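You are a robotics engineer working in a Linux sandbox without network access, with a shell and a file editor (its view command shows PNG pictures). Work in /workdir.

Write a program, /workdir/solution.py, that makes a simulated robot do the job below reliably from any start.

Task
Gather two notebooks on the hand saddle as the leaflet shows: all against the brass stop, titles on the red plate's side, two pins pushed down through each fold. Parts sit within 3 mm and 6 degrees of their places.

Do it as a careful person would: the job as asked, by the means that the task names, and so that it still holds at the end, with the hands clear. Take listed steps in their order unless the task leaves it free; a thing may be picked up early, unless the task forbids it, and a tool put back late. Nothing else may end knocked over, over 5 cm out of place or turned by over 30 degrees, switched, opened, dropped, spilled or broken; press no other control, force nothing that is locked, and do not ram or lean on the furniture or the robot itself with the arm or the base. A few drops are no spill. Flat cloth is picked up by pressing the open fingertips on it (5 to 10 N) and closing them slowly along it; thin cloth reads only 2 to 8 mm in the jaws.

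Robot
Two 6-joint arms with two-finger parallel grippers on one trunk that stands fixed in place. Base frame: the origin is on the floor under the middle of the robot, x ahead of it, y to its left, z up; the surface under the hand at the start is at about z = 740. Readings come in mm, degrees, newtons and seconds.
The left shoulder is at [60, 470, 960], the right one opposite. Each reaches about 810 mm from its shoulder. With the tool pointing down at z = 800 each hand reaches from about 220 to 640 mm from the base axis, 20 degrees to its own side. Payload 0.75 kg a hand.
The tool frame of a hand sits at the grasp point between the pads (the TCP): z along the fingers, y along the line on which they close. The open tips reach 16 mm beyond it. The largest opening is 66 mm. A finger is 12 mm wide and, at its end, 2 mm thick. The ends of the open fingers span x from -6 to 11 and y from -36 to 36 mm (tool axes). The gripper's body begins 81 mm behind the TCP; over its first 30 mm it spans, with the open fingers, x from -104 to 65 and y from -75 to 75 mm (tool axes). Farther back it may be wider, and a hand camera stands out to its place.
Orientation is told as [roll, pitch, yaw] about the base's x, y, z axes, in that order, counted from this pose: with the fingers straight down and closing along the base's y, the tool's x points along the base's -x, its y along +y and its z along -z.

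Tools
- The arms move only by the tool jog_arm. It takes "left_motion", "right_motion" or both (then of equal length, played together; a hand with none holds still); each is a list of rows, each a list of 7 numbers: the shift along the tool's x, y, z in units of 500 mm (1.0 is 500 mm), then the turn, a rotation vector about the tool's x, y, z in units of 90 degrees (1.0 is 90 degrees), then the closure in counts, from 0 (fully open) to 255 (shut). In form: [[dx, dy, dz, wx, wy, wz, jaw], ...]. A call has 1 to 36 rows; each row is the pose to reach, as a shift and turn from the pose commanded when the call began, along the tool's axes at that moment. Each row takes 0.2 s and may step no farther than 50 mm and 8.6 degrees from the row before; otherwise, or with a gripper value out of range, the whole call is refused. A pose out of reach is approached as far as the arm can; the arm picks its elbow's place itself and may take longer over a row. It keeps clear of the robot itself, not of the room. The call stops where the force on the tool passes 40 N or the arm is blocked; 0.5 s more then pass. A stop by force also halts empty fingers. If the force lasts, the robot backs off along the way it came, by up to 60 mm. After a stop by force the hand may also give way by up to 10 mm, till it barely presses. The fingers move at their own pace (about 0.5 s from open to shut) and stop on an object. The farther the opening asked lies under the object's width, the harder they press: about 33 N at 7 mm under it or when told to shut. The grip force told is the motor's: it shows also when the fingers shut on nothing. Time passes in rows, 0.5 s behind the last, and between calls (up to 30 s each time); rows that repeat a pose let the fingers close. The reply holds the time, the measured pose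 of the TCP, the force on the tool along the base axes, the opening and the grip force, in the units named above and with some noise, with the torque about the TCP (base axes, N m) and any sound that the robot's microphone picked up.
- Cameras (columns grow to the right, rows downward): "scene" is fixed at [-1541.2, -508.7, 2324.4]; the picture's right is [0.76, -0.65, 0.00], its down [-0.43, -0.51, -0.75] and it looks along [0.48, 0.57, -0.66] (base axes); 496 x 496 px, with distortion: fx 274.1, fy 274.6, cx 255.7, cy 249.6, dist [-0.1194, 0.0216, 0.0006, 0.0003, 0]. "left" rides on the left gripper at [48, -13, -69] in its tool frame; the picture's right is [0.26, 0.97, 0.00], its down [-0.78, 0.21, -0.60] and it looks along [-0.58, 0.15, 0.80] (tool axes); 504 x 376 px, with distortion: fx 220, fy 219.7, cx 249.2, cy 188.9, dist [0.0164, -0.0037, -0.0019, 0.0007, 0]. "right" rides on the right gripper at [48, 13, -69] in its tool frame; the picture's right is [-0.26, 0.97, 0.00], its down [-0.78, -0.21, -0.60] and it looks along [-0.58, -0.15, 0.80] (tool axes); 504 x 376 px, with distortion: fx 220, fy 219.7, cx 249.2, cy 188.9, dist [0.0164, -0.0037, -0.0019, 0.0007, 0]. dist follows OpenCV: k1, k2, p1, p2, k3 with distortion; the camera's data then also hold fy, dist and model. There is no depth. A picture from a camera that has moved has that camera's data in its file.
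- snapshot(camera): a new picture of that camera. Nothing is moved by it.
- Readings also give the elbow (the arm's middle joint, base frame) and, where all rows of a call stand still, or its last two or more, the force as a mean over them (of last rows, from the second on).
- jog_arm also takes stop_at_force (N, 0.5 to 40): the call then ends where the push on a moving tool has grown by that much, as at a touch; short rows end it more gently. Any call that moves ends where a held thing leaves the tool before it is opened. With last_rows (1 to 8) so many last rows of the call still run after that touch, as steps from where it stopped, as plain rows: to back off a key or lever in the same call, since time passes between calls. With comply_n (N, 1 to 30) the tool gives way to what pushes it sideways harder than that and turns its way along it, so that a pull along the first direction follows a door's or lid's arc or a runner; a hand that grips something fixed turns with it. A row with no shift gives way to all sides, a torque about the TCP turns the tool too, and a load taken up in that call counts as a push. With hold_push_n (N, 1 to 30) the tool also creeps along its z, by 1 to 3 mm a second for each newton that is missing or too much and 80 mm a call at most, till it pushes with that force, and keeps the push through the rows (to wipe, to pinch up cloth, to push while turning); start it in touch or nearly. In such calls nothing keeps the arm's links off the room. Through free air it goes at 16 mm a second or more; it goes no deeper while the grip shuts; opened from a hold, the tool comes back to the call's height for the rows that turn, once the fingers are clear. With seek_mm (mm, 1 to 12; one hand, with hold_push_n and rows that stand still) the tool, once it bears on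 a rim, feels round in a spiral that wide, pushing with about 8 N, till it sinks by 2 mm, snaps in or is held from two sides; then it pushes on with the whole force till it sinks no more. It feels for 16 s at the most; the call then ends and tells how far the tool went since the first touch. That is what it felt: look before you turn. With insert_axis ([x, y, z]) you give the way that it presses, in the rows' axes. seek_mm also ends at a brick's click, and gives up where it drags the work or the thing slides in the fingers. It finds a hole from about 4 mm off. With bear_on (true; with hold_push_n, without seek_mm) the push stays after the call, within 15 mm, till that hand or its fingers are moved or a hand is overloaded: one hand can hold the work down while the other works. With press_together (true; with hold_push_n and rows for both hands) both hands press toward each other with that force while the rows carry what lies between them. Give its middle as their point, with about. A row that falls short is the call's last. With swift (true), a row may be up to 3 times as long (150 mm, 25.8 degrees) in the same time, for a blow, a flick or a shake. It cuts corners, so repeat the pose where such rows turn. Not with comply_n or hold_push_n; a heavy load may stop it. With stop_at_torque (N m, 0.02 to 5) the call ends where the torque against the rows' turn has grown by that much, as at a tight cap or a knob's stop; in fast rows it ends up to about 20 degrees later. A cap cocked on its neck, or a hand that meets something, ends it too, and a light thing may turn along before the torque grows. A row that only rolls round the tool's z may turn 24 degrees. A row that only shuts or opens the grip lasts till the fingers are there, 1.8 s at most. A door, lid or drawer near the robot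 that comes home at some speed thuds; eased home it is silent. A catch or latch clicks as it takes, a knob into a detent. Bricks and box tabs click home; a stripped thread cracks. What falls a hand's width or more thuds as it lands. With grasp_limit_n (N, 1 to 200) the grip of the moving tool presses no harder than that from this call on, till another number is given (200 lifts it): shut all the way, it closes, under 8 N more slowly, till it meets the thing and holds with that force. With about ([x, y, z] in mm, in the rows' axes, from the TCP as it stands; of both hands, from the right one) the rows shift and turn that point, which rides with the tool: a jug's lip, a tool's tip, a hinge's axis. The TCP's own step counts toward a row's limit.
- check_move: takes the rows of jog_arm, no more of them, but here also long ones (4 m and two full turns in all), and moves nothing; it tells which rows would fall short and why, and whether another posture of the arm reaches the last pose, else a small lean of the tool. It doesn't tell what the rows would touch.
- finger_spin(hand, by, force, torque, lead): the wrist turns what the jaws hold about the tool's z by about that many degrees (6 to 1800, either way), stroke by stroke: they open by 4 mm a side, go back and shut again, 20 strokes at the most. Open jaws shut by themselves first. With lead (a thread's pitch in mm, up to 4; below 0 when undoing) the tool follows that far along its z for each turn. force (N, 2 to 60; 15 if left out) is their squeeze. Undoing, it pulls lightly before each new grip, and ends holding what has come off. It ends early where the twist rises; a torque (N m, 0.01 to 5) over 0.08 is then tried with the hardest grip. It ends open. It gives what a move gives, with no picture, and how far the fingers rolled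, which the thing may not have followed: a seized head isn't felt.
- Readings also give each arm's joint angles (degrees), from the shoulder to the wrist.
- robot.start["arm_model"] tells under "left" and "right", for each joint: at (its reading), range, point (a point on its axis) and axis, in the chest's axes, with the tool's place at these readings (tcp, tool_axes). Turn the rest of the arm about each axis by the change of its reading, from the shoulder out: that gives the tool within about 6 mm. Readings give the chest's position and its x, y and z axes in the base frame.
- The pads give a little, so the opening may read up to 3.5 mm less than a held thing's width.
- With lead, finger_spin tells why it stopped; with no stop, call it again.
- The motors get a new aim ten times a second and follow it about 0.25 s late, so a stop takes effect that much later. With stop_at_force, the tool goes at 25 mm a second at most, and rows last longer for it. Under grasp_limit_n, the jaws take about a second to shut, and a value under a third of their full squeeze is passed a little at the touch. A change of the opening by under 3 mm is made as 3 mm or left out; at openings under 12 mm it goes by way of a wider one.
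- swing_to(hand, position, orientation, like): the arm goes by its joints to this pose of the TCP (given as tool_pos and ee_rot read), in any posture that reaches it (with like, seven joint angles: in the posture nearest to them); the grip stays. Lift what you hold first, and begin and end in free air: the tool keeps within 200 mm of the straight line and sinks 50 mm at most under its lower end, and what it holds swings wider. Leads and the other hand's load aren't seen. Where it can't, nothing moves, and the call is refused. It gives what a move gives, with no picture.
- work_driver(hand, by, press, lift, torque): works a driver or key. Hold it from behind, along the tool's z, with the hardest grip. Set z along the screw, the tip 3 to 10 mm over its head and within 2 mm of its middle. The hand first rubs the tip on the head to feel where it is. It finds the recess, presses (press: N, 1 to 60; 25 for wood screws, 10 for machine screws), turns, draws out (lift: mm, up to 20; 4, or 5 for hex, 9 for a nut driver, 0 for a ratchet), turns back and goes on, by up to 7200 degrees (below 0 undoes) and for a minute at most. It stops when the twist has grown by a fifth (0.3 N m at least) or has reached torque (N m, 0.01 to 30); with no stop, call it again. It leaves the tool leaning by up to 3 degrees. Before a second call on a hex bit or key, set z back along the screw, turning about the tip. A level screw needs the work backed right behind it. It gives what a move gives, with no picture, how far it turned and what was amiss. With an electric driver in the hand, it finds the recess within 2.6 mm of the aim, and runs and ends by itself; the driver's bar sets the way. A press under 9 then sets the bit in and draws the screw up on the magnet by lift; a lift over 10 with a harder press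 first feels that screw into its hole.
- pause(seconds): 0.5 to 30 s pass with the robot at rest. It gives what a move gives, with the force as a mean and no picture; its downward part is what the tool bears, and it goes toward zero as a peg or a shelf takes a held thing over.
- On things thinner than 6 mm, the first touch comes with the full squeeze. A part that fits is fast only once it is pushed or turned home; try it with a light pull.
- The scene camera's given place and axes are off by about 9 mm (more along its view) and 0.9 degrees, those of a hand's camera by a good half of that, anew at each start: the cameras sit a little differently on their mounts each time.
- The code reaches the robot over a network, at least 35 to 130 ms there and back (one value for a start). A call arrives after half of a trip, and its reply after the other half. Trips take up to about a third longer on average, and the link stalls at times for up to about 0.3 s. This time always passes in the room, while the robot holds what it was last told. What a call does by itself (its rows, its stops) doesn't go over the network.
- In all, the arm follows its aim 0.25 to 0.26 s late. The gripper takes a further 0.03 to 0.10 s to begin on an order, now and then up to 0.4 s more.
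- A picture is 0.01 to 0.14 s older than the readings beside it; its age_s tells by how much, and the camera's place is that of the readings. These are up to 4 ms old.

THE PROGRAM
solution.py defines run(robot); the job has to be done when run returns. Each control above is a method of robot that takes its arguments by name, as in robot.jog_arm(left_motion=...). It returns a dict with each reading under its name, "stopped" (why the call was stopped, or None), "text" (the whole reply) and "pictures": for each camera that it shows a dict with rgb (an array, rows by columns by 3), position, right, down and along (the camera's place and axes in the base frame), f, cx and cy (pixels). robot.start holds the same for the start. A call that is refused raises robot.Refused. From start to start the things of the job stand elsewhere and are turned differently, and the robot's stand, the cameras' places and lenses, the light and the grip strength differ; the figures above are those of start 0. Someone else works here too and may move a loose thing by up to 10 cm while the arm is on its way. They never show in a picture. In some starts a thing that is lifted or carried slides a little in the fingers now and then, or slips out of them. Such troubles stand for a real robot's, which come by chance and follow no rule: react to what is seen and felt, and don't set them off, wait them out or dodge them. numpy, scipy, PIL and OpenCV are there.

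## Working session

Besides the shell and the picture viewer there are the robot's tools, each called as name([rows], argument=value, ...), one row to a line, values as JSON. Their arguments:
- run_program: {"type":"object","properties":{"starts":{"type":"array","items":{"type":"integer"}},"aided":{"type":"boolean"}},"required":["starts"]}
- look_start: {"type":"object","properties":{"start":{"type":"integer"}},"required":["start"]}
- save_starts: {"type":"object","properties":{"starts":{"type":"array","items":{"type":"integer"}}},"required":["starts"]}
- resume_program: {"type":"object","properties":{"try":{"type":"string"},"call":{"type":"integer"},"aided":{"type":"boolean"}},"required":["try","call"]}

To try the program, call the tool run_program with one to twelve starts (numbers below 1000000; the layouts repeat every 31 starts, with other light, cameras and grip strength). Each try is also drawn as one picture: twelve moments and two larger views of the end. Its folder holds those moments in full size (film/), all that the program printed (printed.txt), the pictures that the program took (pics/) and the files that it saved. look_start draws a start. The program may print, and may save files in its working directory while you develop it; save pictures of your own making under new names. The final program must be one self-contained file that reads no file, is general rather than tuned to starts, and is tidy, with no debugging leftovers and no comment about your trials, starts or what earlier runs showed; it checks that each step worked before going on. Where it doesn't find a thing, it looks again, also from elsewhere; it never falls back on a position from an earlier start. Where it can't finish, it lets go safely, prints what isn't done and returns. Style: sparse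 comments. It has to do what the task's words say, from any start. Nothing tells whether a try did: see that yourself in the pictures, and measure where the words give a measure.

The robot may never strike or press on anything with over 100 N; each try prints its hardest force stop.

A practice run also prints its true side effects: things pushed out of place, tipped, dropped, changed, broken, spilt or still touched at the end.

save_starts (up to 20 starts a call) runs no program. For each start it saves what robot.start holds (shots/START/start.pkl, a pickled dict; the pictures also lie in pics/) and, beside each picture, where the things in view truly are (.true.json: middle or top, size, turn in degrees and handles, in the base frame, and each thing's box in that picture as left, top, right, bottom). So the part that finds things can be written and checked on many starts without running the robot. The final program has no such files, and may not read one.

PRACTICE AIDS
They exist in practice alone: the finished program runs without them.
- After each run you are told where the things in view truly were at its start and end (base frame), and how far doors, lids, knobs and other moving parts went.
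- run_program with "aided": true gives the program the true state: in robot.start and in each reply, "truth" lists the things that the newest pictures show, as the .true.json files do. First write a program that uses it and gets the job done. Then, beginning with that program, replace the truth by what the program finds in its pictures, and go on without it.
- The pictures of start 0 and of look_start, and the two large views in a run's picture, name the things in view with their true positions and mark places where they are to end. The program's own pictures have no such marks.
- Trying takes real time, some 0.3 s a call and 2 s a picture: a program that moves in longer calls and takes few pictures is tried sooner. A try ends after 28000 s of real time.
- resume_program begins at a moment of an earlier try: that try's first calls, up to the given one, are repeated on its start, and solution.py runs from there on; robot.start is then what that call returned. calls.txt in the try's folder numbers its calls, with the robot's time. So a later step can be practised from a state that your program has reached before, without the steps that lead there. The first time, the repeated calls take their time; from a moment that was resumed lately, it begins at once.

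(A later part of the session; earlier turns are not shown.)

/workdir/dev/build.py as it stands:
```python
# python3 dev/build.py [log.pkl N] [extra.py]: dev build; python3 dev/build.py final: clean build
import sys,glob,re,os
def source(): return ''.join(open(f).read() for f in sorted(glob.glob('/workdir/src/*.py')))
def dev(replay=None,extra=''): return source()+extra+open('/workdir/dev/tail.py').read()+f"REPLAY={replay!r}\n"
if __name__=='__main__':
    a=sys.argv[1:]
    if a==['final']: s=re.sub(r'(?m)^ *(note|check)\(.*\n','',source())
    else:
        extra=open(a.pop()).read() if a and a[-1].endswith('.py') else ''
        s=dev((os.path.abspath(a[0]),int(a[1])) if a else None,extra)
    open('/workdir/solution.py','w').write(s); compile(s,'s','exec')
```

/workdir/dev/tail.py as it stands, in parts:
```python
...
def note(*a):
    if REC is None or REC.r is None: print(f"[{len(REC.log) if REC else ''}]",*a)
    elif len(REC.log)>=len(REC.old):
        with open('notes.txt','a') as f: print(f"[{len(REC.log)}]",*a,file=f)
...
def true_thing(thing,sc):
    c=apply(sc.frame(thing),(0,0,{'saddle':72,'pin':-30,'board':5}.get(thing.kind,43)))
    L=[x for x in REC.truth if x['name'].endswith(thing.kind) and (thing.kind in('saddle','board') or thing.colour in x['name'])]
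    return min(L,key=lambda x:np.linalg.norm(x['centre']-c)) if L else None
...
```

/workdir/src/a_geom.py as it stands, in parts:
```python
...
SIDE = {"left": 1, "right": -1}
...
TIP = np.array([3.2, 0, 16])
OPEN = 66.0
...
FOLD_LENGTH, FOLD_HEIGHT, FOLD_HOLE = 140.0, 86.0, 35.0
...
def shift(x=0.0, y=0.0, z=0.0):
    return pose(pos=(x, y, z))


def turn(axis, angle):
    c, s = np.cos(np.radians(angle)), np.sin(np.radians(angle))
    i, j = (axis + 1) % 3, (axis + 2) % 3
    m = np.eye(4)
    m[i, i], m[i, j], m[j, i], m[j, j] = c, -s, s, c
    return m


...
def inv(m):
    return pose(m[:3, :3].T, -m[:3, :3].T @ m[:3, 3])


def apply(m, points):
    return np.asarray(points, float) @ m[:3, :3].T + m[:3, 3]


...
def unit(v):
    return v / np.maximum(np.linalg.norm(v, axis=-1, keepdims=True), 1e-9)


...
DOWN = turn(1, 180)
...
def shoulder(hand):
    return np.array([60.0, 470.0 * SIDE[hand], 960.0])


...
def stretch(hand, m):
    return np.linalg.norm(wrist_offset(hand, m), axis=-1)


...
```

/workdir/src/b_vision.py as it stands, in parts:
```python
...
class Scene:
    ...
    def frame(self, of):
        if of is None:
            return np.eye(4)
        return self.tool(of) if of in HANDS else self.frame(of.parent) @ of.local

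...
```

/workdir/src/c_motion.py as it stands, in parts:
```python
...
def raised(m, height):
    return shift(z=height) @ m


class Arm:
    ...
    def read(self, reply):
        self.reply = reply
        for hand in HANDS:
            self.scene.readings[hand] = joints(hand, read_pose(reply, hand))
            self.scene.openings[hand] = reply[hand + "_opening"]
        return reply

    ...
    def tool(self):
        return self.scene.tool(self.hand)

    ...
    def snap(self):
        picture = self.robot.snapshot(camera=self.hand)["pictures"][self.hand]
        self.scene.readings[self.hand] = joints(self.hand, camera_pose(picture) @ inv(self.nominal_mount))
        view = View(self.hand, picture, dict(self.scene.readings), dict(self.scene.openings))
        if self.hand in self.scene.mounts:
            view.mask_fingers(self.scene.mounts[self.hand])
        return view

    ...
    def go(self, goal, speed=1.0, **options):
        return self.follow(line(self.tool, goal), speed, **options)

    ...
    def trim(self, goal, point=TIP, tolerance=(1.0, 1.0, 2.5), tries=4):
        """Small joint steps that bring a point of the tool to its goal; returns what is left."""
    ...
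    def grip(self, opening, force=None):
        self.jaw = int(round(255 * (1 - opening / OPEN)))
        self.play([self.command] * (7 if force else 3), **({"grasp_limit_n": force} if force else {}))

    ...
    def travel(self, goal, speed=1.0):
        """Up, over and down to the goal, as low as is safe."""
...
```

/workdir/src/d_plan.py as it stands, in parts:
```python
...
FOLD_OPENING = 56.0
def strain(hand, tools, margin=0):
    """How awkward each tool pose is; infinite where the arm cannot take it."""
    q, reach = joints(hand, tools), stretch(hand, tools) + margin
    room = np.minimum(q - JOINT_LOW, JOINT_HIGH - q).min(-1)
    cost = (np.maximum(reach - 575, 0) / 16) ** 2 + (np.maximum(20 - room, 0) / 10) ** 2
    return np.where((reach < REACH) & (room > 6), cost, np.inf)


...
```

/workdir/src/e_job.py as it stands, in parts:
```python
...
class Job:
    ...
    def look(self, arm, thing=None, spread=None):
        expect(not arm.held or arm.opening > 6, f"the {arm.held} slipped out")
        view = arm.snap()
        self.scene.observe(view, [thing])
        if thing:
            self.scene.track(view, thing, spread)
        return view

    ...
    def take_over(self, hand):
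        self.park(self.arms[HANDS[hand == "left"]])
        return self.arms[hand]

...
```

```bash
cd /workdir; cat > dev/n.sh <<'E'
#!/bin/bash
# compact notes: n.sh run from to
awk -F'[][]' -v a=${2:-0} -v b=${3:-99999} '{k=$2+0} k>=a&&k<=b' runs/$1/notes.txt | sed -E 's/\[ +/[/g; s/ +/ /g; s/([0-9])\.0([] ])/\1\2/g' | cut -c1-${4:-160}
E
chmod +x dev/n.sh; for s in 1 2 3 4; do dev/n.sh 020_start$s 1 | grep -v -i -e traceback -e cpu; done
```

```text
[19] facing [3.7, 1.9, 1.6] [1.5, 1.6, 1.6, 1.5, 1.5, 1.6, 1.6, 1.5, 1.5, 1.5, 1.5, 1.4, 1.4]
[19] plan white section -1 right 3.4 3.4 along-30 across8 off-15 cam+1
[21] pick white sup1.00/55 S0.82/93 est[-283.4 13.3 36.5] rpy[11.3 -0.1 -34.3] true[-282.6 11.5 36] y-34 t11
[23] pick white sup1.00/73 S0.76/75 est[-283.4 13.3 36.4] rpy[11.2 0.2 -34.4] true[-282.6 11.5 36] y-34 t11
[25] grip 18.9 [-0.4 0.9 0.7]
[27] held white sup0.17/52 S0.85/65 est[-282.5 16.4 83.7] rpy[10.6 0.6 -35] true[-293.2 18.5 71] y-33 t23 F[2.8 -0.2 -4.5] o15.5
[29] over white sup0.42/50 S1.00/30 est[-92.8 -2.3 188.4] rpy[-0.7 0.1 -1.3] true[-105.7 -7.9 176] y-4 t24 F[-14.6 -6.4 -2.7] o15.5
[31] near white sup0.48/48 S0.81/93 est[-81.2 3.1 109.7] rpy[0 -1.3 0.8] true[-91.2 -0.4 93] y0 t7 F[6.3 2.8 0.9] o11.8
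[34] low white sup0.58/48 S0.78/90 est[-82.9 -2.4 90.3] rpy[-0.2 5.8 1] true[-87.1 -0.5 83] y0 t2 F[-3.3 -2.6 1.9] o10.4
[36] slid white sup0.59/32 S0.67/111 est[-73 -3.5 99] rpy[-0.7 0 -0.1] true[-78.8 -0.6 83] y0 t2 F[10.9 4 0.8] o6.3
[19] facing [-5.4, -2.5, -3.5] [1.6, 1.6, 1.4, 1.5, 1.5, 1.6, 1.5, 1.6, 1.4, 1.5, 1.5, 1.5, 1.4]
[19] plan white section 1 right 1.8 1.8 along-30 across4 off-15 cam+1
[21] pick white sup0.94/62 S0.52/42 est[290.3 45 43] rpy[0.2 0 -0] true[290.9 43.8 43] y0 t0
[23] pick white sup0.92/78 S0.00/12 est[290.7 45.2 42.8] rpy[0.2 -0.2 -0.1] true[290.9 43.8 43] y0 t0
[25] grip 20.4 [-0.5 0.7 0.5]
[26] STOPPED stopped in row 5 (right hand): the held thing left the tool; the commanded pose is now the measured one
[19] facing [-6.0, 1.4, -2] [1.6, 1.6, 1.6, 1.6, 1.6, 1.6, 1.6, 1.4, 1.3, 1.5, 1.5, 1.4, 1.4]
[19] plan white section 1 right 4.1 4.2 along-5 across12 off-15 cam+1
[21] pick white sup1.00/54 S0.00/0 est[288.7 113.1 37.2] rpy[11 0.3 25.9] true[288.2 114.1 36] y26 t11
[23] pick white sup1.00/65 S0.00/0 est[288.9 113.7 37.1] rpy[11.1 0 25.8] true[288.2 114.1 36] y26 t11
[25] grip 18.5 [-0.2 -0.2 0.8]
[26] STOPPED stopped in row 4 (right hand): the held thing left the tool; the commanded pose is now the measured one
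[19] facing [-3.8, -1.9, -2] [1.6, 1.6, 1.6, 1.6, 1.6, 1.6, 1.6, 1.3, 1.3, 1.5, 1.5, 1.5, 1.5]
[19] plan white section 1 right 0.2 0.2 along-10 across-0 off0 cam-1
[21] pick white sup0.98/53 S0.00/0 est[274.6 95.6 42.3] rpy[-0.4 8.5 83.7] true[276.3 94.3 42] y83 t9
[23] pick white sup0.98/63 S0.00/0 est[274.6 95.4 42.6] rpy[-0.3 8.8 83.7] true[276.3 94.3 42] y83 t9
[25] grip 18.2 [0.5 -0.9 0.1]
[26] STOPPED stopped in row 4 (right hand): the held thing left the tool; the commanded pose is now the measured one
```

```bash
cd /workdir; for s in 7 8; do dev/n.sh 020_start$s 1 | grep -E 'plan|grip|held|left|STOP|MISS|done' | sed -E 's/ S[0-9.]+\/[0-9]+//; s/ F\[.*\]//; s/section //' | head -32 | awk '/plan/{printf "\n%s %s %s %s %s %s %s %s",$1,$3,$5,$8,$9,$10,$11,"|"} /grip/{printf " g%s",$3} /held/{printf " %s %s %s |",$4,$(NF-1),$NF} /left [wybtp]/{ if($2=="left"){$1="";$2="";$3="";print}}'; done
```

```text
[19] white right along20 across-0 off0 cam-1 | g19.6 sup0.97/62 t7 o19.6 |   sup1.00/62 est[74.4 0 83.7] rpy[-0.1 0.1 0] true[74 0.6 84] y0 t0

[41] white left along-10 across-0 off0 cam+1 | g16.8 sup0.98/54 t0 o16.8 |   sup0.98/61 est[-74.3 -0 84] rpy[0 -0 -0] true[-74 -0.6 84] y0 t0

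[64] yellow left along20 across-0 off0 cam-1 | g15.4 sup0.98/51 t0 o15.4 |   sup0.95/61 est[-74 -0.1 88.5] rpy[-0.1 0.1 -0] true[-74 -0.6 88] y0 t0

[88] yellow right along20 across-0 off0 cam-1 | g17.5 sup0.98/59 t0 o17.5 |   sup0.97/61 est[74.1 -0.1 88.3] rpy[0 0.1 -0] true[74.1 -0.4 88] y0 t0

[112] blue right along20 across-0 off0 cam-1 | g16.8 sup1.00/59 t0 o16.8 |   sup1.00/62 est[74.1 0.1 92.6] rpy[-0.2 0.1 0] true[74.1 -0.4 92] y0 t0

[134] blue left along-10 across-0 off0 cam+1 | g17.7 sup1.00/54 t0 o17.7 |   sup0.92/64 est[-73.9 -0.1 92.5] rpy[0 -0.3 -0.1] true[-74 -0.6 92] y0 t0

[158] teal -1 0.2 along-10 across-0 off0 | g15.4 sup0.96/52 t0 o15.4 |   sup0.83/53 est[-73.3 -0 96.4] rpy[-0 0 -0] true[-74 -0.6 96] y0 t0

[183] purple 1 0.5 along20 across-0 off0 | g17.2 sup0.97/60 t0 o17.2 |   sup0.90/62 est[74 0.1 96.2] rpy[-0.1 0.3 0.1] true[74.1 -0.4 96] y0 t0

[19] white right along30 across-8 off15 cam-1 | g20.2 sup1.00/54 t4 o19.3 |   sup1.00/66 est[74.5 -0 83.8] rpy[-0 0 -0.1] true[74 0 84] y0 t0

[41] white left along-25 across-0 off0 cam+1 | g16.7 sup1.00/63 t0 o16.7 |   sup1.00/62 est[-74.7 0 83.7] rpy[-0.1 -0 0] true[-75 0 84] y0 t0

[65] yellow left along20 across16 off0 cam-1 | g20.2 sup0.18/62 t3 o16.7 |   sup1.00/61 est[-83 0.1 88.7] rpy[0.1 0.2 -0.1] true[-83 0 88] y0 t0

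[87] yellow right along-35 across4 off0 cam+1 | g16.9 sup1.00/60 t0 o16.9 |   sup1.00/68 est[74.1 -0 88.2] rpy[0 -0 -0] true[74 0 88] y0 t0

[111] blue right along35 across-4 off15 cam-1 | g16.7 sup0.98/55 t1 o16.7 |   sup1.00/70 est[74.2 -0 92.7] rpy[-0 -0.2 -0.1] true[74 0 92] y0 t0

[135] blue left along25 across-0 off0 cam-1 | g15.7 sup1.00/64 t0 o15.7 |   sup0.98/62 est[-74.2 -0.2 92.5] rpy[-0.2 0.1 -0] true[-74 0 92] y0 t0

[159] teal -1 0.8 along-25 across-0 off0 | g15.8 sup1.00/65 t0 o15.8 |   sup0.82/61 est[-73.9 0 96.1] rpy[-0.2 -0 -0.2] true[-74 0 96] y0 t0

[182] purple 1 2.4 along0 across-0 off0 | g15.5 sup1.00/58 t0 o15.5 |
[198] purple 1 2.4 along35 across-4 off15 |
```

```bash
cd /workdir; cat > dev/g1.py <<'E'

def gather(self,fold,half,layer):
    scene=self.scene; arm=self.arms['right']
    for force,depth,along,across,off in TRIALS:
        flip=max((0,180),key=lambda s:-strain('right',scene.frame(fold)@turn(2,s)@shift(0,0,68)@turn(1,-30*(1 if s==0 else -1))@DOWN@shift(*-TIP)).clip(0,99)*0+(scene.frame(fold)@turn(2,s))[:3,0]@unit(scene.frame(fold)[:3,3]-shoulder('right')))
        F=lambda: scene.frame(fold)@turn(2,flip)
        g=shift(off,0,FOLD_HEIGHT-depth)@turn(0,across)@turn(1,along)@DOWN@shift(*-TIP)
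        arm.jaw=int(255*(1-FOLD_OPENING/OPEN)); arm.travel(raised(F()@g,50)); self.look(arm,fold,(1,1,3,4,4,1)); self.look(arm,fold,(1,1,1,1,1,1))
        arm.go(F()@g,.5); arm.trim(F()@g,tolerance=(1.5,1.5,2.5),tries=2); p0=arm.tool.copy()
        arm.grip(0,force); o=[arm.opening]; f=arm.reply['right_finger_force']
        arm.read(self.robot.pause(seconds=2)); o.append(arm.opening); dz=arm.tool[2,3]-p0[2,3]
        ok=arm.go(raised(arm.tool,25),.5); o.append(arm.opening)
        if ok:
            arm.read(self.robot.pause(seconds=5)); o.append(arm.opening); arm.snap(); t=true_thing(fold,scene); o.append(f"z{t['centre'][2]} t{t['tilt']}")
            arm.go(p0,.3)
        note('TRIAL',force,depth,along,across,off,'str',round(stretch('right',F()@g)),'f',f,'dz',round(dz,1),ok,o)
        arm.grip(FOLD_OPENING); arm.go(raised(arm.tool,50),.5)
    raise EndOfLog
Job.gather=gather
TRIALS=[(10,18,-30,4,-15),(10,18,-30,0,0),(10,18,-30,0,-15),(5,18,-30,4,-15),(3,18,-30,4,-15),(20,18,-30,4,-15),(10,30,-30,4,-15),(10,10,-30,4,-15),(10,18,-30,12,-15),(5,18,-30,12,-15),(5,30,-30,12,-15)]
E
python3 dev/build.py runs/020_start2/log.pkl 19 dev/g1.py
```

```text
(no output)
```

resume_program(try="020_start2", call=19, aided=true)

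```text
start 2: the program ran to its end; ended at 225 s after 118 calls; force stops 0; side effects: none; picture: runs/021_start2/film.png
truly, at the start (base frame, mm): gathering saddle middle [522.0, 53.0, 824.0], turned -85.0 degrees; white folded section middle [330.0, 357.0, 795.0], turned -85.0 degrees; white folded section middle [591.0, -233.0, 795.0], turned -85.0 degrees; yellow folded section middle [370.0, -111.0, 795.0], turned -85.0 degrees; yellow folded section middle [526.0, 378.0, 795.0], turned 88.0 degrees; blue folded section middle [437.0, 336.0, 795.0], turned -85.0 degrees; blue folded section middle [409.0, -350.0, 795.0], turned 95.0 degrees; teal folded cover middle [351.0, 164.0, 795.0], turned -179.0 degrees; purple folded cover middle [496.0, -216.0, 795.0], turned -99.0 degrees; red register pin middle [334.0, 60.0, 782.0], turned -85.0 degrees; red register pin middle [338.0, 11.0, 782.0], turned -85.0 degrees; red register pin middle [389.0, 65.0, 782.0], turned -85.0 degrees; red register pin middle [393.0, 15.0, 782.0], turned -85.0 degrees; gathering board middle [462.0, 47.0, 757.0], turned -85.0 degrees
truly, at the end (base frame, mm): gathering saddle middle [522.0, 53.0, 824.0], turned -85.0 degrees; white folded section middle [330.0, 357.0, 795.0], turned -85.0 degrees; white folded section middle [568.0, -247.0, 795.0], turned -87.0 degrees; yellow folded section middle [370.0, -111.0, 795.0], turned -85.0 degrees; yellow folded section middle [526.0, 378.0, 795.0], turned 88.0 degrees; blue folded section middle [437.0, 336.0, 795.0], turned -85.0 degrees; blue folded section middle [409.0, -350.0, 795.0], turned 95.0 degrees; teal folded cover middle [351.0, 164.0, 795.0], turned -179.0 degrees; purple folded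 cover middle [495.0, -216.0, 795.0], turned -98.0 degrees; red register pin middle [334.0, 60.0, 782.0], turned -85.0 degrees; red register pin middle [338.0, 10.0, 782.0], turned -85.0 degrees; red register pin middle [389.0, 65.0, 782.0], turned -85.0 degrees; red register pin middle [393.0, 15.0, 782.0], turned -85.0 degrees; gathering board middle [462.0, 47.0, 757.0], turned -85.0 degrees; gathering leaflet middle [809.0, 13.0, 873.0], turned -94.0 degrees; address label middle [519.0, 705.0, 816.0], turned -90.0 degrees
GOOD 0 bad white[-320 -165   43]a0 white[303  20  43]a2 yellow[ 150 -166   43]a0 yellow[-323   32   43]a7
```

```bash
cd /workdir; dev/n.sh 021_start2 1 | grep -v STOP
```

```text
[19] facing [-5.4, -2.5, -3.5] [1.6, 1.6, 1.4, 1.5, 1.5, 1.6, 1.5, 1.6, 1.4, 1.5, 1.5, 1.5, 1.4]
[28] TRIAL 10 18 -30 4 -15 str 575 f 8.4 dz -0.6 False [17.7, 17.4, 0]
[40] TRIAL 10 18 -30 0 0 str 562 f 8.6 dz -4.1 True [21.3, 21.3, 21.3, 21.3, 'z821 t1']
[50] TRIAL 10 18 -30 0 -15 str 562 f 9.4 dz 0.7 False [17.1, 17.1, 0]
[60] TRIAL 5 18 -30 4 -15 str 574 f 5.2 dz 1.7 False [18.0, 18.0, 0]
[71] TRIAL 3 18 -30 4 -15 str 572 f 2.8 dz 1.8 False [16.5, 16.5, 0]
[82] TRIAL 20 18 -30 4 -15 str 571 f 17.2 dz 1.9 False [16.5, 16.5, 0]
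[92] TRIAL 10 30 -30 4 -15 str 570 f 10 dz 0.4 False [26.7, 26.7, 6.6]
[102] TRIAL 10 10 -30 4 -15 str 572 f 9.7 dz 0.4 False [12.0, 12.0, 0]
[112] TRIAL 10 18 -30 12 -15 str 592 f 8.4 dz 1.2 False [17.4, 17.4, 0]
[123] TRIAL 5 18 -30 12 -15 str 586 f 6 dz -2.4 False [22.8, 22.5, 6]
[134] TRIAL 5 30 -30 12 -15 str 578 f 5.1 dz 0.3 False [29.7, 29.7, 15.3]
[137] cpu 11
```

```bash
cd /workdir; cat > dev/g1.py <<'E'

def gather(self,fold,half,layer):
    scene=self.scene; arm=self.arms['right']
    for force,depth,along,across,off in TRIALS:
        flip=max((0,180),key=lambda s:(scene.frame(fold)@turn(2,s))[:3,0]@unit(scene.frame(fold)[:3,3]-shoulder('right')))
        F=lambda: scene.frame(fold)@turn(2,flip)
        g=shift(off,0,FOLD_HEIGHT-depth)@turn(0,across)@turn(1,along)@DOWN@shift(*-TIP)
        arm.jaw=int(255*(1-FOLD_OPENING/OPEN)); arm.travel(raised(F()@g,50)); self.look(arm,fold,(1,1,3,4,4,1)); self.look(arm,fold,(1,1,1,1,1,1))
        arm.go(F()@g,.5); arm.trim(F()@g,tolerance=(1.5,1.5,2.5),tries=2); p0=arm.tool.copy(); F0=F()
        arm.grip(0,force); o=[]; ok=True
        for h in (0,4,8,14,25):
            if h: ok=arm.go(raised(p0,h),.1)
            op=arm.opening; arm.snap(); t=true_thing(fold,scene); c=apply(inv(F0),t['centre'])-(0,0,43); p=apply(inv(F0)@arm.tool,TIP)-apply(g,TIP)
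            o.append(f"o{op} tip{p[0]:.0f},{p[1]:.0f},{p[2]:.0f} f{c[0]:.0f},{c[1]:.0f},{c[2]:.0f} t{t['tilt']} |")
            if not ok: break
        if ok: arm.go(p0,.3)
        note('TRIAL',force,depth,along,across,off,*o)
        arm.grip(FOLD_OPENING); arm.go(raised(arm.tool,50),.5)
    raise EndOfLog
Job.gather=gather
TRIALS=[(10,18,-30,0,-15),(10,18,-30,0,0),(10,18,-30,0,8),(10,18,-30,0,-7),(10,18,-30,0,15),(10,18,-15,0,0),(10,18,-30,10,0),(200,30,-30,0,-15)]
E
python3 dev/build.py runs/020_start2/log.pkl 19 dev/g1.py
```

```text
(no output)
```

resume_program(try="020_start2", call=19, aided=true)

```text
start 2: the program ran to its end; ended at 200 s after 145 calls; force stops 0; side effects: section white broken; picture: runs/022_start2/film.png
truly, at the start (base frame, mm): gathering saddle middle [522.0, 53.0, 824.0], turned -85.0 degrees; white folded section middle [330.0, 357.0, 795.0], turned -85.0 degrees; white folded section middle [591.0, -233.0, 795.0], turned -85.0 degrees; yellow folded section middle [370.0, -111.0, 795.0], turned -85.0 degrees; yellow folded section middle [526.0, 378.0, 795.0], turned 88.0 degrees; blue folded section middle [437.0, 336.0, 795.0], turned -85.0 degrees; blue folded section middle [409.0, -350.0, 795.0], turned 95.0 degrees; teal folded cover middle [351.0, 164.0, 795.0], turned -179.0 degrees; purple folded cover middle [496.0, -216.0, 795.0], turned -99.0 degrees; red register pin middle [334.0, 60.0, 782.0], turned -85.0 degrees; red register pin middle [338.0, 11.0, 782.0], turned -85.0 degrees; red register pin middle [389.0, 65.0, 782.0], turned -85.0 degrees; red register pin middle [393.0, 15.0, 782.0], turned -85.0 degrees; gathering board middle [462.0, 47.0, 757.0], turned -85.0 degrees
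truly, at the end (base frame, mm): gathering saddle middle [522.0, 53.0, 824.0], turned -85.0 degrees; white folded section middle [330.0, 357.0, 795.0], turned -85.0 degrees; white folded section middle [605.0, -240.0, 795.0], turned -88.0 degrees; yellow folded section middle [370.0, -111.0, 795.0], turned -85.0 degrees; yellow folded section middle [526.0, 378.0, 795.0], turned 88.0 degrees; blue folded section middle [437.0, 336.0, 795.0], turned -85.0 degrees; blue folded section middle [409.0, -350.0, 795.0], turned 95.0 degrees; teal folded cover middle [351.0, 164.0, 795.0], turned -179.0 degrees; purple folded cover middle [497.0, -216.0, 795.0], turned -99.0 degrees; gathering leaflet middle [809.0, 13.0, 873.0], turned -94.0 degrees; gathering board middle [462.0, 47.0, 757.0], turned -85.0 degrees; address label middle [519.0, 705.0, 816.0], turned -90.0 degrees
GOOD 0 bad white[-320 -165   43]a0 white[299  57  43]a3 yellow[ 150 -166   43]a0 yellow[-323   32   43]a7
```

```bash
cd /workdir; dev/n.sh 022_start2 20 999 250 | grep -v STOP
```

```text
[33] TRIAL 10 18 -30 0 -15 o18.9 tip1,-1,-2 f2,5,0 t0 | o16.8 tip-2,-1,5 f-2,5,4 t3 | o16.2 tip-2,0,7 f-3,7,5 t4 | o14.7 tip-2,-1,16 f-5,6,11 t9 | o0 tip-1,0,25 f-8,7,-0 t0 |
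[51] TRIAL 10 18 -30 0 0 o18.3 tip0,-1,-1 f-0,6,0 t0 | o18 tip-0,2,0 f-1,9,1 t2 | o13.8 tip-1,-1,6 f-1,5,0 t1 | o13.5 tip-1,1,10 f-2,8,5 t1 | o13.5 tip-1,3,19 f-2,11,14 t2 |
[69] TRIAL 10 18 -30 0 8 o18 tip1,-0,-1 f0,5,-0 t0 | o15.3 tip-0,1,3 f0,7,-0 t0 | o14.7 tip0,1,6 f1,7,2 t2 | o9.3 tip0,1,12 f0,7,1 t1 | o2.7 tip-2,-1,25 f1,6,5 t3 |
[87] TRIAL 10 18 -30 0 -7 o21.3 tip-1,-1,-6 f4,5,-0 t0 | o21 tip1,0,-5 f5,5,1 t2 | o19.8 tip1,-1,-1 f5,4,3 t4 | o18.9 tip2,-1,7 f4,3,9 t7 | o5.7 tip1,0,16 f2,6,1 t1 |
[104] TRIAL 10 18 -30 0 15 o18.3 tip0,-1,-2 f2,5,-0 t0 | o14.1 tip-0,0,5 f3,7,1 t1 | o13.2 tip-0,-1,7 f3,5,2 t2 | o5.7 tip-2,-1,16 f2,5,-0 t0 | o0 tip-1,1,25 f2,7,-0 t0 |
[123] TRIAL 10 18 -15 0 0 o17.7 tip-1,-2,-2 f1,4,0 t0 | o14.7 tip-1,-2,3 f1,4,0 t0 | o14.4 tip-1,-1,5 f1,4,3 t0 | o14.4 tip-1,-2,13 f1,4,10 t0 | o14.4 tip-1,-0,24 f0,6,21 t0 |
[142] TRIAL 10 18 -30 10 0 o14.1 tip-1,1,5 f-0,8,2 t1 | o12.3 tip-2,1,9 f-1,10,3 t4 | o11.1 tip-3,6,12 f-2,15,5 t7 | o2.4 tip-2,2,22 f-2,11,4 t5 | o2.7 tip-4,6,26 f-4,12,7 t0 |
[161] TRIAL 200 30 -30 0 -15 o21.3 tip2,-2,3 f-0,4,1 t0 | o19.2 tip2,-3,6 f-0,3,1 t1 | o19.2 tip1,-3,6 f-1,3,2 t1 | o19.2 tip1,-1,8 f-1,6,4 t2 | o19.2 tip1,2,19 f-1,8,15 t2 |
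[164] cpu 11
```

```bash
cd /workdir; cat > dev/g1.py <<'E'

def gather(self,fold,half,layer):
    scene=self.scene
    for colour,hand,force,depth,along,across,off,mode in TRIALS:
        arm=self.take_over(hand); fold=max([t for t in scene.things if t.colour==colour],key=lambda t:t.local[1,3]*SIDE[hand])
        flip=max((0,180),key=lambda s:(scene.frame(fold)@turn(2,s))[:3,0]@unit(scene.frame(fold)[:3,3]-shoulder(hand)))
        F=lambda: scene.frame(fold)@turn(2,flip)
        g=shift(off,0,FOLD_HEIGHT-depth)@turn(0,across)@turn(1,along)@DOWN@shift(*-TIP)
        arm.jaw=int(255*(1-FOLD_OPENING/OPEN)); (arm.travel if np.linalg.norm((arm.tool-F()@g)[:3,3])>90 else arm.go)(raised(F()@g,40)); self.look(arm,fold,(1,1,3,4,4,1))
        arm.go(F()@g,.5); arm.trim(F()@g,tolerance=(1.5,1.5,2.5),tries=2); p0=arm.tool.copy(); F0=F()
        arm.grip(0,force); o=[arm.opening,arm.reply[hand+'_finger_force']]
        ok=arm.go(raised(p0,25),mode); o.append(arm.opening)
        if ok: arm.snap(); o.append(f"t{true_thing(fold,scene)['tilt']}")
        for a in (15,30) if mode==.6 else ():
            if ok: ok=arm.go(raised(p0,25+a)@shift(*TIP)@turn(1,a)@shift(*-TIP),.6); o.append(arm.opening)
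        if ok: arm.go(p0,.3)
        note('TRIAL',colour,force,depth,along,across,off,mode,o)
        arm.grip(FOLD_OPENING); arm.go(raised(arm.tool,40),.5)
    raise EndOfLog
Job.gather=gather
TRIALS=[('white','left',f,d,al,ac,off,m) for f,d,al,ac,off,m in [(10,18,0,0,0,.6),(10,18,0,0,0,.1),(10,18,0,0,10,.5),(10,18,0,0,-20,.5),(20,18,0,0,-20,.5),(10,18,0,6,0,.5),(10,18,-30,0,0,.6),(10,18,-30,0,4,.5),(10,18,30,0,0,.5),(10,18,-30,0,-15,.5),(10,18,30,0,15,.5),(20,18,-30,0,0,.6),(4,18,0,0,0,.6),(10,40,0,0,0,.6),(10,40,-30,0,-15,.5),(10,6,0,0,0,.6),(10,6,-30,0,-15,.5)]]+[('blue','left',25,18,-30,0,-15,.5),('teal','left',200,18,0,0,0,.5)]
E
python3 dev/build.py runs/020_start2/log.pkl 19 dev/g1.py
```

```text
(no output)
```

resume_program(try="020_start2", call=19, aided=true)

```text
start 2: the program ran to its end; ended at 319 s after 165 calls; force stops 1, the hardest at 40 N; side effects: none; picture: runs/023_start2/film.png
truly, at the start (base frame, mm): gathering saddle middle [522.0, 53.0, 824.0], turned -85.0 degrees; white folded section middle [330.0, 357.0, 795.0], turned -85.0 degrees; white folded section middle [591.0, -233.0, 795.0], turned -85.0 degrees; yellow folded section middle [370.0, -111.0, 795.0], turned -85.0 degrees; yellow folded section middle [526.0, 378.0, 795.0], turned 88.0 degrees; blue folded section middle [437.0, 336.0, 795.0], turned -85.0 degrees; blue folded section middle [409.0, -350.0, 795.0], turned 95.0 degrees; teal folded cover middle [351.0, 164.0, 795.0], turned -179.0 degrees; purple folded cover middle [496.0, -216.0, 795.0], turned -99.0 degrees; red register pin middle [334.0, 60.0, 782.0], turned -85.0 degrees; red register pin middle [338.0, 11.0, 782.0], turned -85.0 degrees; red register pin middle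 [389.0, 65.0, 782.0], turned -85.0 degrees; red register pin middle [393.0, 15.0, 782.0], turned -85.0 degrees; gathering board middle [462.0, 47.0, 757.0], turned -85.0 degrees
truly, at the end (base frame, mm): gathering saddle middle [522.0, 53.0, 824.0], turned -85.0 degrees; white folded section middle [312.0, 380.0, 795.0], turned -93.0 degrees; yellow folded section middle [370.0, -111.0, 795.0], turned -85.0 degrees; yellow folded section middle [526.0, 378.0, 795.0], turned 88.0 degrees; blue folded section middle [442.0, 335.0, 795.0], turned -85.0 degrees; blue folded section middle [409.0, -350.0, 795.0], turned 95.0 degrees; teal folded cover middle [351.0, 160.0, 795.0], turned -180.0 degrees; purple folded cover middle [496.0, -216.0, 795.0], turned -99.0 degrees; red register pin middle [334.0, 60.0, 782.0], turned -85.0 degrees; red register pin middle [338.0, 10.0, 782.0], turned -85.0 degrees; red register pin middle [389.0, 65.0, 782.0], turned -85.0 degrees; red register pin middle [393.0, 15.0, 782.0], turned -85.0 degrees; gathering board middle [462.0, 47.0, 757.0], turned -85.0 degrees
truly, parts that move: brown mailer right inner wall turns from 90 (shut) to 0 (open) degrees: -0 at the start, -0 to -0 on the way, -0 at the end
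GOOD 0 bad white[-344 -181   43]a8 white[291  44  43]a0 yellow[ 150 -166   43]a0 yellow[-323   32   43]a7
```

```bash
cd /workdir; dev/n.sh 023_start2 20 999 250 | grep -v STOP
```

```text
[24] TRIAL white 10 18 0 0 0 0.6 [15.6, 10.0, 0]
[33] TRIAL white 10 18 0 0 0 0.1 [16.2, 8.3, 3.0, 't1']
[40] TRIAL white 10 18 0 0 10 0.5 [15.6, 8.7, 0]
[47] TRIAL white 10 18 0 0 -20 0.5 [16.2, 8.2, 0.6]
[54] TRIAL white 20 18 0 0 -20 0.5 [15.6, 17.8, 0]
[63] TRIAL white 10 18 0 6 0 0.5 [15.3, 10.1, 0]
[70] TRIAL white 10 18 -30 0 0 0.6 [18.6, 10.3, 0]
[79] TRIAL white 10 18 -30 0 4 0.5 [18.3, 10.2, 18.0, 't1']
[88] TRIAL white 10 18 30 0 0 0.5 [16.2, 7.6, 0]
[97] TRIAL white 10 18 -30 0 -15 0.5 [17.1, 8.9, 0]
[105] TRIAL white 10 18 30 0 15 0.5 [16.2, 8.3, 0]
[114] TRIAL white 20 18 -30 0 0 0.6 [17.4, 18.5, 0]
[122] TRIAL white 4 18 0 0 0 0.6 [15.3, 5.3, 0]
[134] TRIAL white 10 40 0 0 0 0.6 [30.6, 9.7, 30.3, 't1', 30.3, 30.3]
[144] TRIAL white 10 40 -30 0 -15 0.5 [33.3, 8.8, 28.2, 't12']
[154] TRIAL white 10 6 0 0 0 0.6 [5.7, 11.8, 5.7, 't0', 0]
[163] TRIAL white 10 6 -30 0 -15 0.5 [8.4, 12.7, 0]
[172] TRIAL blue 25 18 -30 0 -15 0.5 [17.4, 26.0, 2.4, 't2']
[181] TRIAL teal 200 18 0 0 0 0.5 [13.5, 26.5, 0]
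[184] cpu 12
```

```bash
cd /workdir && ls && wc -l src/*.py dev/* && cat src/a_geom.py
```

```text
dev
pics
runs
shots
solution.py
src
start0
stats.py
   276 src/a_geom.py
   557 src/b_vision.py
   246 src/c_motion.py
   154 src/d_plan.py
   292 src/e_job.py
    36 dev/ba0.py
    36 dev/ba1.py
    48 dev/base.py
    32 dev/boxcal.py
    11 dev/build.py
    15 dev/col.py
    44 dev/col2.py
    18 dev/e1.py
    19 dev/e2.py
    26 dev/e3.py
    22 dev/e4.py
    19 dev/e5.py
    13 dev/e6.py
    20 dev/fing.py
    48 dev/fing2.py
   112 dev/fit0.py
    25 dev/fr.py
    21 dev/g1.py
    37 dev/k1.py
    18 dev/k2.py
    12 dev/mont.py
     3 dev/n.sh
    13 dev/ov0.py
     6 dev/p1.py
    24 dev/rp.py
     7 dev/show.py
    45 dev/t1.py
    25 dev/t2.py
   103 dev/tail.py
  2383 total
"""Gathers two notebooks on the hand saddle and pins them through their folds.

Lengths are in mm and angles in degrees. The hand cameras fit edge models of the
things; one filter keeps their poses together with the errors of both arms.
"""
from collections import namedtuple

import cv2
import numpy as np
from scipy.ndimage import gaussian_filter1d
from scipy.optimize import least_squares
from scipy.spatial import ConvexHull
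from scipy.spatial.transform import Rotation

HANDS = ("left", "right")
SIDE = {"left": 1, "right": -1}
TABLE_Z, BOARD_Z = 740.0, 752.0
UPPER_ARM, FOREARM, HAND_LENGTH = np.array([59.55, 0, 300]), 300.0, 199.75
TIP = np.array([3.2, 0, 16])
OPEN = 66.0
REACH = 598.0
JOINT_LOW, JOINT_HIGH = np.array([-175, -104, 2, -175, 0, -175]), np.array([175, 70, 178, 175, 126, 175])

FOLD_LENGTH, FOLD_HEIGHT, FOLD_HOLE = 140.0, 86.0, 35.0
RIDGE_Z, STOP_HALF = 122.4, 4.0
PIN_LENGTH, PIN_HEAD, SHAFT_RADIUS, BLOCK_Z = 60.0, 16.0, 1.2, 774.0
SLOPE = np.tan(np.radians(20))


# ---------------------------------------------------------------- geometry

def pose(rot=np.eye(3), pos=(0, 0, 0)):
    m = np.eye(4)
    m[:3, :3], m[:3, 3] = rot, pos
    return m


def shift(x=0.0, y=0.0, z=0.0):
    return pose(pos=(x, y, z))


def turn(axis, angle):
    c, s = np.cos(np.radians(angle)), np.sin(np.radians(angle))
    i, j = (axis + 1) % 3, (axis + 2) % 3
    m = np.eye(4)
    m[i, i], m[i, j], m[j, i], m[j, j] = c, -s, s, c
    return m


def twist(v):
    return pose(Rotation.from_rotvec(v[:3], degrees=True).as_matrix(), v[3:])


def untwist(m):
    return np.r_[Rotation.from_matrix(m[:3, :3]).as_rotvec(degrees=True), m[:3, 3]]


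def inv(m):
    return pose(m[:3, :3].T, -m[:3, :3].T @ m[:3, 3])


def apply(m, points):
    return np.asarray(points, float) @ m[:3, :3].T + m[:3, 3]


def blend(a, b, t):
    step = untwist(inv(a) @ b)
    return a @ twist(step * t)


def unit(v):
    return v / np.maximum(np.linalg.norm(v, axis=-1, keepdims=True), 1e-9)


def heading(m):
    return np.degrees(np.arctan2(m[1, 0], m[0, 0]))


def standing(x, y, yaw, z=BOARD_Z):
    return shift(x, y, z) @ turn(2, yaw)


def grid(*axes):
    return np.stack(np.meshgrid(*axes, indexing="ij"), -1).reshape(-1, len(axes)).astype(float)


DOWN = turn(1, 180)


def pointing(pos, yaw, lean=0.0):
    """Tool pose, fingers down; a positive lean takes the wrist to the camera's side."""
    return shift(*pos) @ turn(2, yaw) @ DOWN @ turn(1, -lean)


def shoulder(hand):
    return np.array([60.0, 470.0 * SIDE[hand], 960.0])


def links(hand, q):
    s = -SIDE[hand]
    upper = shift(*shoulder(hand)) @ turn(2, s * q[0]) @ turn(1, q[1])
    elbow = upper @ shift(*UPPER_ARM) @ turn(1, q[2])
    wrist = elbow @ shift(z=FOREARM) @ turn(2, s * q[3]) @ turn(1, q[4])
    return upper, elbow, wrist, wrist @ turn(2, s * q[5]) @ shift(z=HAND_LENGTH)


def forward(hand, q):
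    return links(hand, q)[3]


def wrist_offset(hand, m):
    return m[..., :3, 3] - HAND_LENGTH * m[..., :3, 2] - shoulder(hand)


def stretch(hand, m):
    return np.linalg.norm(wrist_offset(hand, m), axis=-1)


def joints(hand, m):
    """Joint angles, elbow up, for one tool pose or a stack of them."""
    s, w = -SIDE[hand], wrist_offset(hand, m)
    upper, crank = np.linalg.norm(UPPER_ARM), np.arctan2(UPPER_ARM[0], UPPER_ARM[2])
    bend = np.arccos(np.clip(((w * w).sum(-1) - upper ** 2 - FOREARM ** 2) / (2 * upper * FOREARM), -1, 1))
    lift = (np.arctan2(np.hypot(w[..., 0], w[..., 1]), w[..., 2])
            - np.arctan2(FOREARM * np.sin(bend), upper + FOREARM * np.cos(bend)))
    pan = np.arctan2(w[..., 1], w[..., 0])
    r = np.swapaxes(Rotation.from_euler("ZY", np.stack([pan, lift + bend], -1)).as_matrix(), -1, -2) @ m[..., :3, :3]
    return np.degrees(np.stack([s * pan, lift - crank, bend + crank, s * np.arctan2(r[..., 1, 2], r[..., 0, 2]),
                                np.arccos(np.clip(r[..., 2, 2], -1, 1)), s * np.arctan2(r[..., 2, 1], -r[..., 2, 0])], -1))


def within_reach(hand, m, limit=REACH + 2):
    """The pose, leant about its TCP toward the shoulder as far as is needed to reach it."""
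    for _ in range(8):
        excess = stretch(hand, m) - limit
        if excess < 0.05:
            break
        axis = np.cross(m[:3, 2], unit(wrist_offset(hand, m)))
        angle = min(excess / HAND_LENGTH / max(np.linalg.norm(axis), 0.2), 0.3)
        m = pose(Rotation.from_rotvec(unit(axis) * angle).as_matrix() @ m[:3, :3], m[:3, 3])
    return m


def gravity_load(hand, q):
    """Rough weight torque (N m) on each joint."""
    upper, elbow, wrist, tool = links(hand, q)
    masses = [(8.0, upper[:3, 3] / 2 + elbow[:3, 3] / 2), (7.4, elbow[:3, 3] * 0.45 + wrist[:3, 3] * 0.55),
              (7.4, tool[:3, 3] - 120 * tool[:3, 2])]
    load = np.zeros(6)
    for k, (j, link) in enumerate(((1, upper), (2, elbow), (4, wrist))):
        arm = sum(weight * (at - link[:3, 3]) for weight, at in masses[k:])
        load[j] = (arm[0] * link[1, 1] - arm[1] * link[0, 1]) / 1000
    return load


def read_pose(reply, hand):
    rot = Rotation.from_euler("xyz", reply[hand + "_ee_rot"], degrees=True).as_matrix()
    return pose(rot, reply[hand + "_tool_pos"]) @ DOWN


def camera_pose(picture):
    u, _, vt = np.linalg.svd(np.array([picture["right"], picture["down"], picture["along"]], float).T)
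    return pose(u @ vt, picture["position"])


def climb(score, mean, spread, rounds=8, count=600):
    """Cross-entropy search for the arguments with the highest score."""
    rng = np.random.default_rng(0)
    mean, spread = np.array(mean, float), np.array(spread, float)
    best, top, floor = mean, -np.inf, spread * 0.03
    for _ in range(rounds):
        tries = mean + rng.normal(size=(count, len(mean))) * spread
        tries[0] = best
        scores = score(tries)
        order = np.argsort(-scores)
        best, top = tries[order[0]], scores[order[0]]
        elite = tries[order[:max(8, count // 30)]]
        mean, spread = elite[:len(elite) // 2].mean(0), 0.8 * elite.std(0) + 0.15 * spread + floor
    return best, top


# ---------------------------------------------------------------- shapes

class Shape:
    """Edges with the normals of their two faces, the triangles that hide things, and convex hulls."""

    def __init__(self, *prisms):
        self.edges, self.face_a, self.face_b, self.crease, self.triangles = (
            np.concatenate(part) for part in zip(*prisms))
        self.hulls = [hull(part[0].reshape(-1, 3)) for part in prisms]


def hull(points):
    """Rows of normal and offset, so that the largest product with a point is about its distance."""
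    normals = np.unique(np.r_[ConvexHull(points).equations[:, :3], np.eye(3), -np.eye(3)].round(5), axis=0)
    return np.c_[normals, -(points @ normals.T).max(0)]


def prism(profile, x0, x1, place=np.eye(4), creases=(True, True), caps=True):
    a = np.array(profile, float)
    b, n = np.roll(a, -1, 0), len(a)
    normal = unit(np.c_[np.zeros(n), (b - a)[:, 1], -(b - a)[:, 0]]) @ place[:3, :3].T
    along = np.tile(place[:3, 0], (n, 1))
    a0, a1, b0, b1 = (apply(place, np.c_[np.full(n, x), p]) for p in (a, b) for x in (x0, x1))
    edges = np.concatenate([np.stack(pair, 1) for pair in ((a0, a1), (a0, b0), (a1, b1))])
    triangles = [np.stack((a0, a1, b1), 1), np.stack((a0, b1, b0), 1)]
    if caps:
        triangles += [np.array([(p[0], p[i], p[i + 1]) for i in range(1, n - 1)]) for p in (a0, a1)]
    return (edges, np.r_[normal, normal, normal], np.r_[np.roll(normal, 1, 0), -along, along],
            np.repeat(creases, (n, 2 * n)), np.concatenate(triangles))


def mirrored(half):
    return list(half) + [(-y, z) for y, z in half[::-1] if y]


def fold_shape(foot, card):
    outline = mirrored([(foot - card * 0.94, 0), (foot, card * 0.34), (1.41, 85.0), (0.83, 85.75), (0, FOLD_HEIGHT)])
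    return Shape(prism(outline + [(0, 84.4)], -FOLD_LENGTH / 2, FOLD_LENGTH / 2, creases=(False, False), caps=False))


def ring(radius, count=16):
    angles = np.arange(count) * 2 * np.pi / count
    return np.c_[np.cos(angles), np.sin(angles)] * radius


SHAPES = {
    "board": Shape(prism(mirrored([(160, -12), (160, 0)]), -420, 420)),
    "saddle": Shape(prism(mirrored([(54.6, 0), (54.6, 12.6)]), -164.4, 164.4),
                    prism(mirrored([(40.7, 12.6), (1.3, RIDGE_Z)]), -154.8, 154.8),
                    prism(mirrored([(52.5, 12.6), (7.1, 144)]), -3.7, 3.7)),
    "section": fold_shape(32.4, 1.2),
    "cover": fold_shape(32.0, 0.9),
    "pin": Shape(prism(ring(6.4), -PIN_HEAD + 0.15, -0.15, turn(1, -90), creases=(False, False))),
}
TABLE = np.array([(0, 0, 1, -TABLE_Z)])
LEAFLET = hull(grid((-230, 230), (235, 420), (-12, 280)))
PIN_BLOCK = hull(grid((-12, 12), (-12, 12), (-PIN_LENGTH, -38)))


def hidden(eye, points, triangles):
    rays, a = points - eye, triangles[:, 0]
    e1, e2, s = triangles[:, 1] - a, triangles[:, 2] - a, eye - a
    det = -rays @ np.cross(e1, e2).T
    det[np.abs(det) < 1e-9] = 1e-9
    q = np.cross(s, e1)
    u, v, t = rays @ np.cross(e2, s).T / det, rays @ q.T / det, (e2 * q).sum(1) / det
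    ahead = (1 - t) * np.linalg.norm(rays, axis=1)[:, None] > 1.0
    return ((u >= 0) & (v >= 0) & (u + v <= 1) & (t > 0) & ahead).any(1)


def finger_hulls(opening):
    """Convex pieces of both fingers, in the tool's frame."""
    blade = [(-1.7, 0, 16), (8.1, 0, 16), (8.1, 2.5, 16), (-1.7, 2.5, 16),
             (-24, 5.8, -45), (20.5, 5.8, -45), (20.5, 28.5, -45), (-24, 28.5, -45)]
    root = [(-19, 4.5, -30), (17.5, 4.5, -30), (17.5, 22, -30), (10, 38, -42), (0, 45, -52),
            (-30, 6, -70), (22, 6, -70), (20, 52, -70), (-30, 52, -70)]
    return [(np.array(piece, float) + (0, opening / 2 - 0.2, 0)) * (1, s, 1) for s in (1, -1) for piece in (blade, root)]


BODY_BOXES = [grid(*spans) for spans in (((-32, 32), (-75, 75), (-111, -72)), ((-104, 65), (-32, 32), (-125, -81)),
                                         ((34, 66), (-32, 32), (-81, -58)), ((-42, 42), (-42, 42), (-235, -125)))]


def finger_outline(opening):
    """Points on the outline of both fingertips, their tangents and a point inside the finger."""
    y = opening / 2 - 0.2
    lines = [((-1.7, y, 16), (-14.65, y + 3.5, -19), 12), ((-1.7, y, 16), (8.1, y, 16), 5),
             ((8.1, y + 2.33, 16), (13.1, y + 13.1, -9), 12)]
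    rows = []
    for s in (1, -1):
        for a, b, count in lines:
            a, b = np.multiply(a, (1, s, 1)), np.multiply(b, (1, s, 1))
            rows += [(a + t * (b - a), unit(b - a), (3, s * (y + 2), 2)) for t in np.linspace(0.15, 0.85, count)]
    return [np.array(column, float) for column in zip(*rows)]
```

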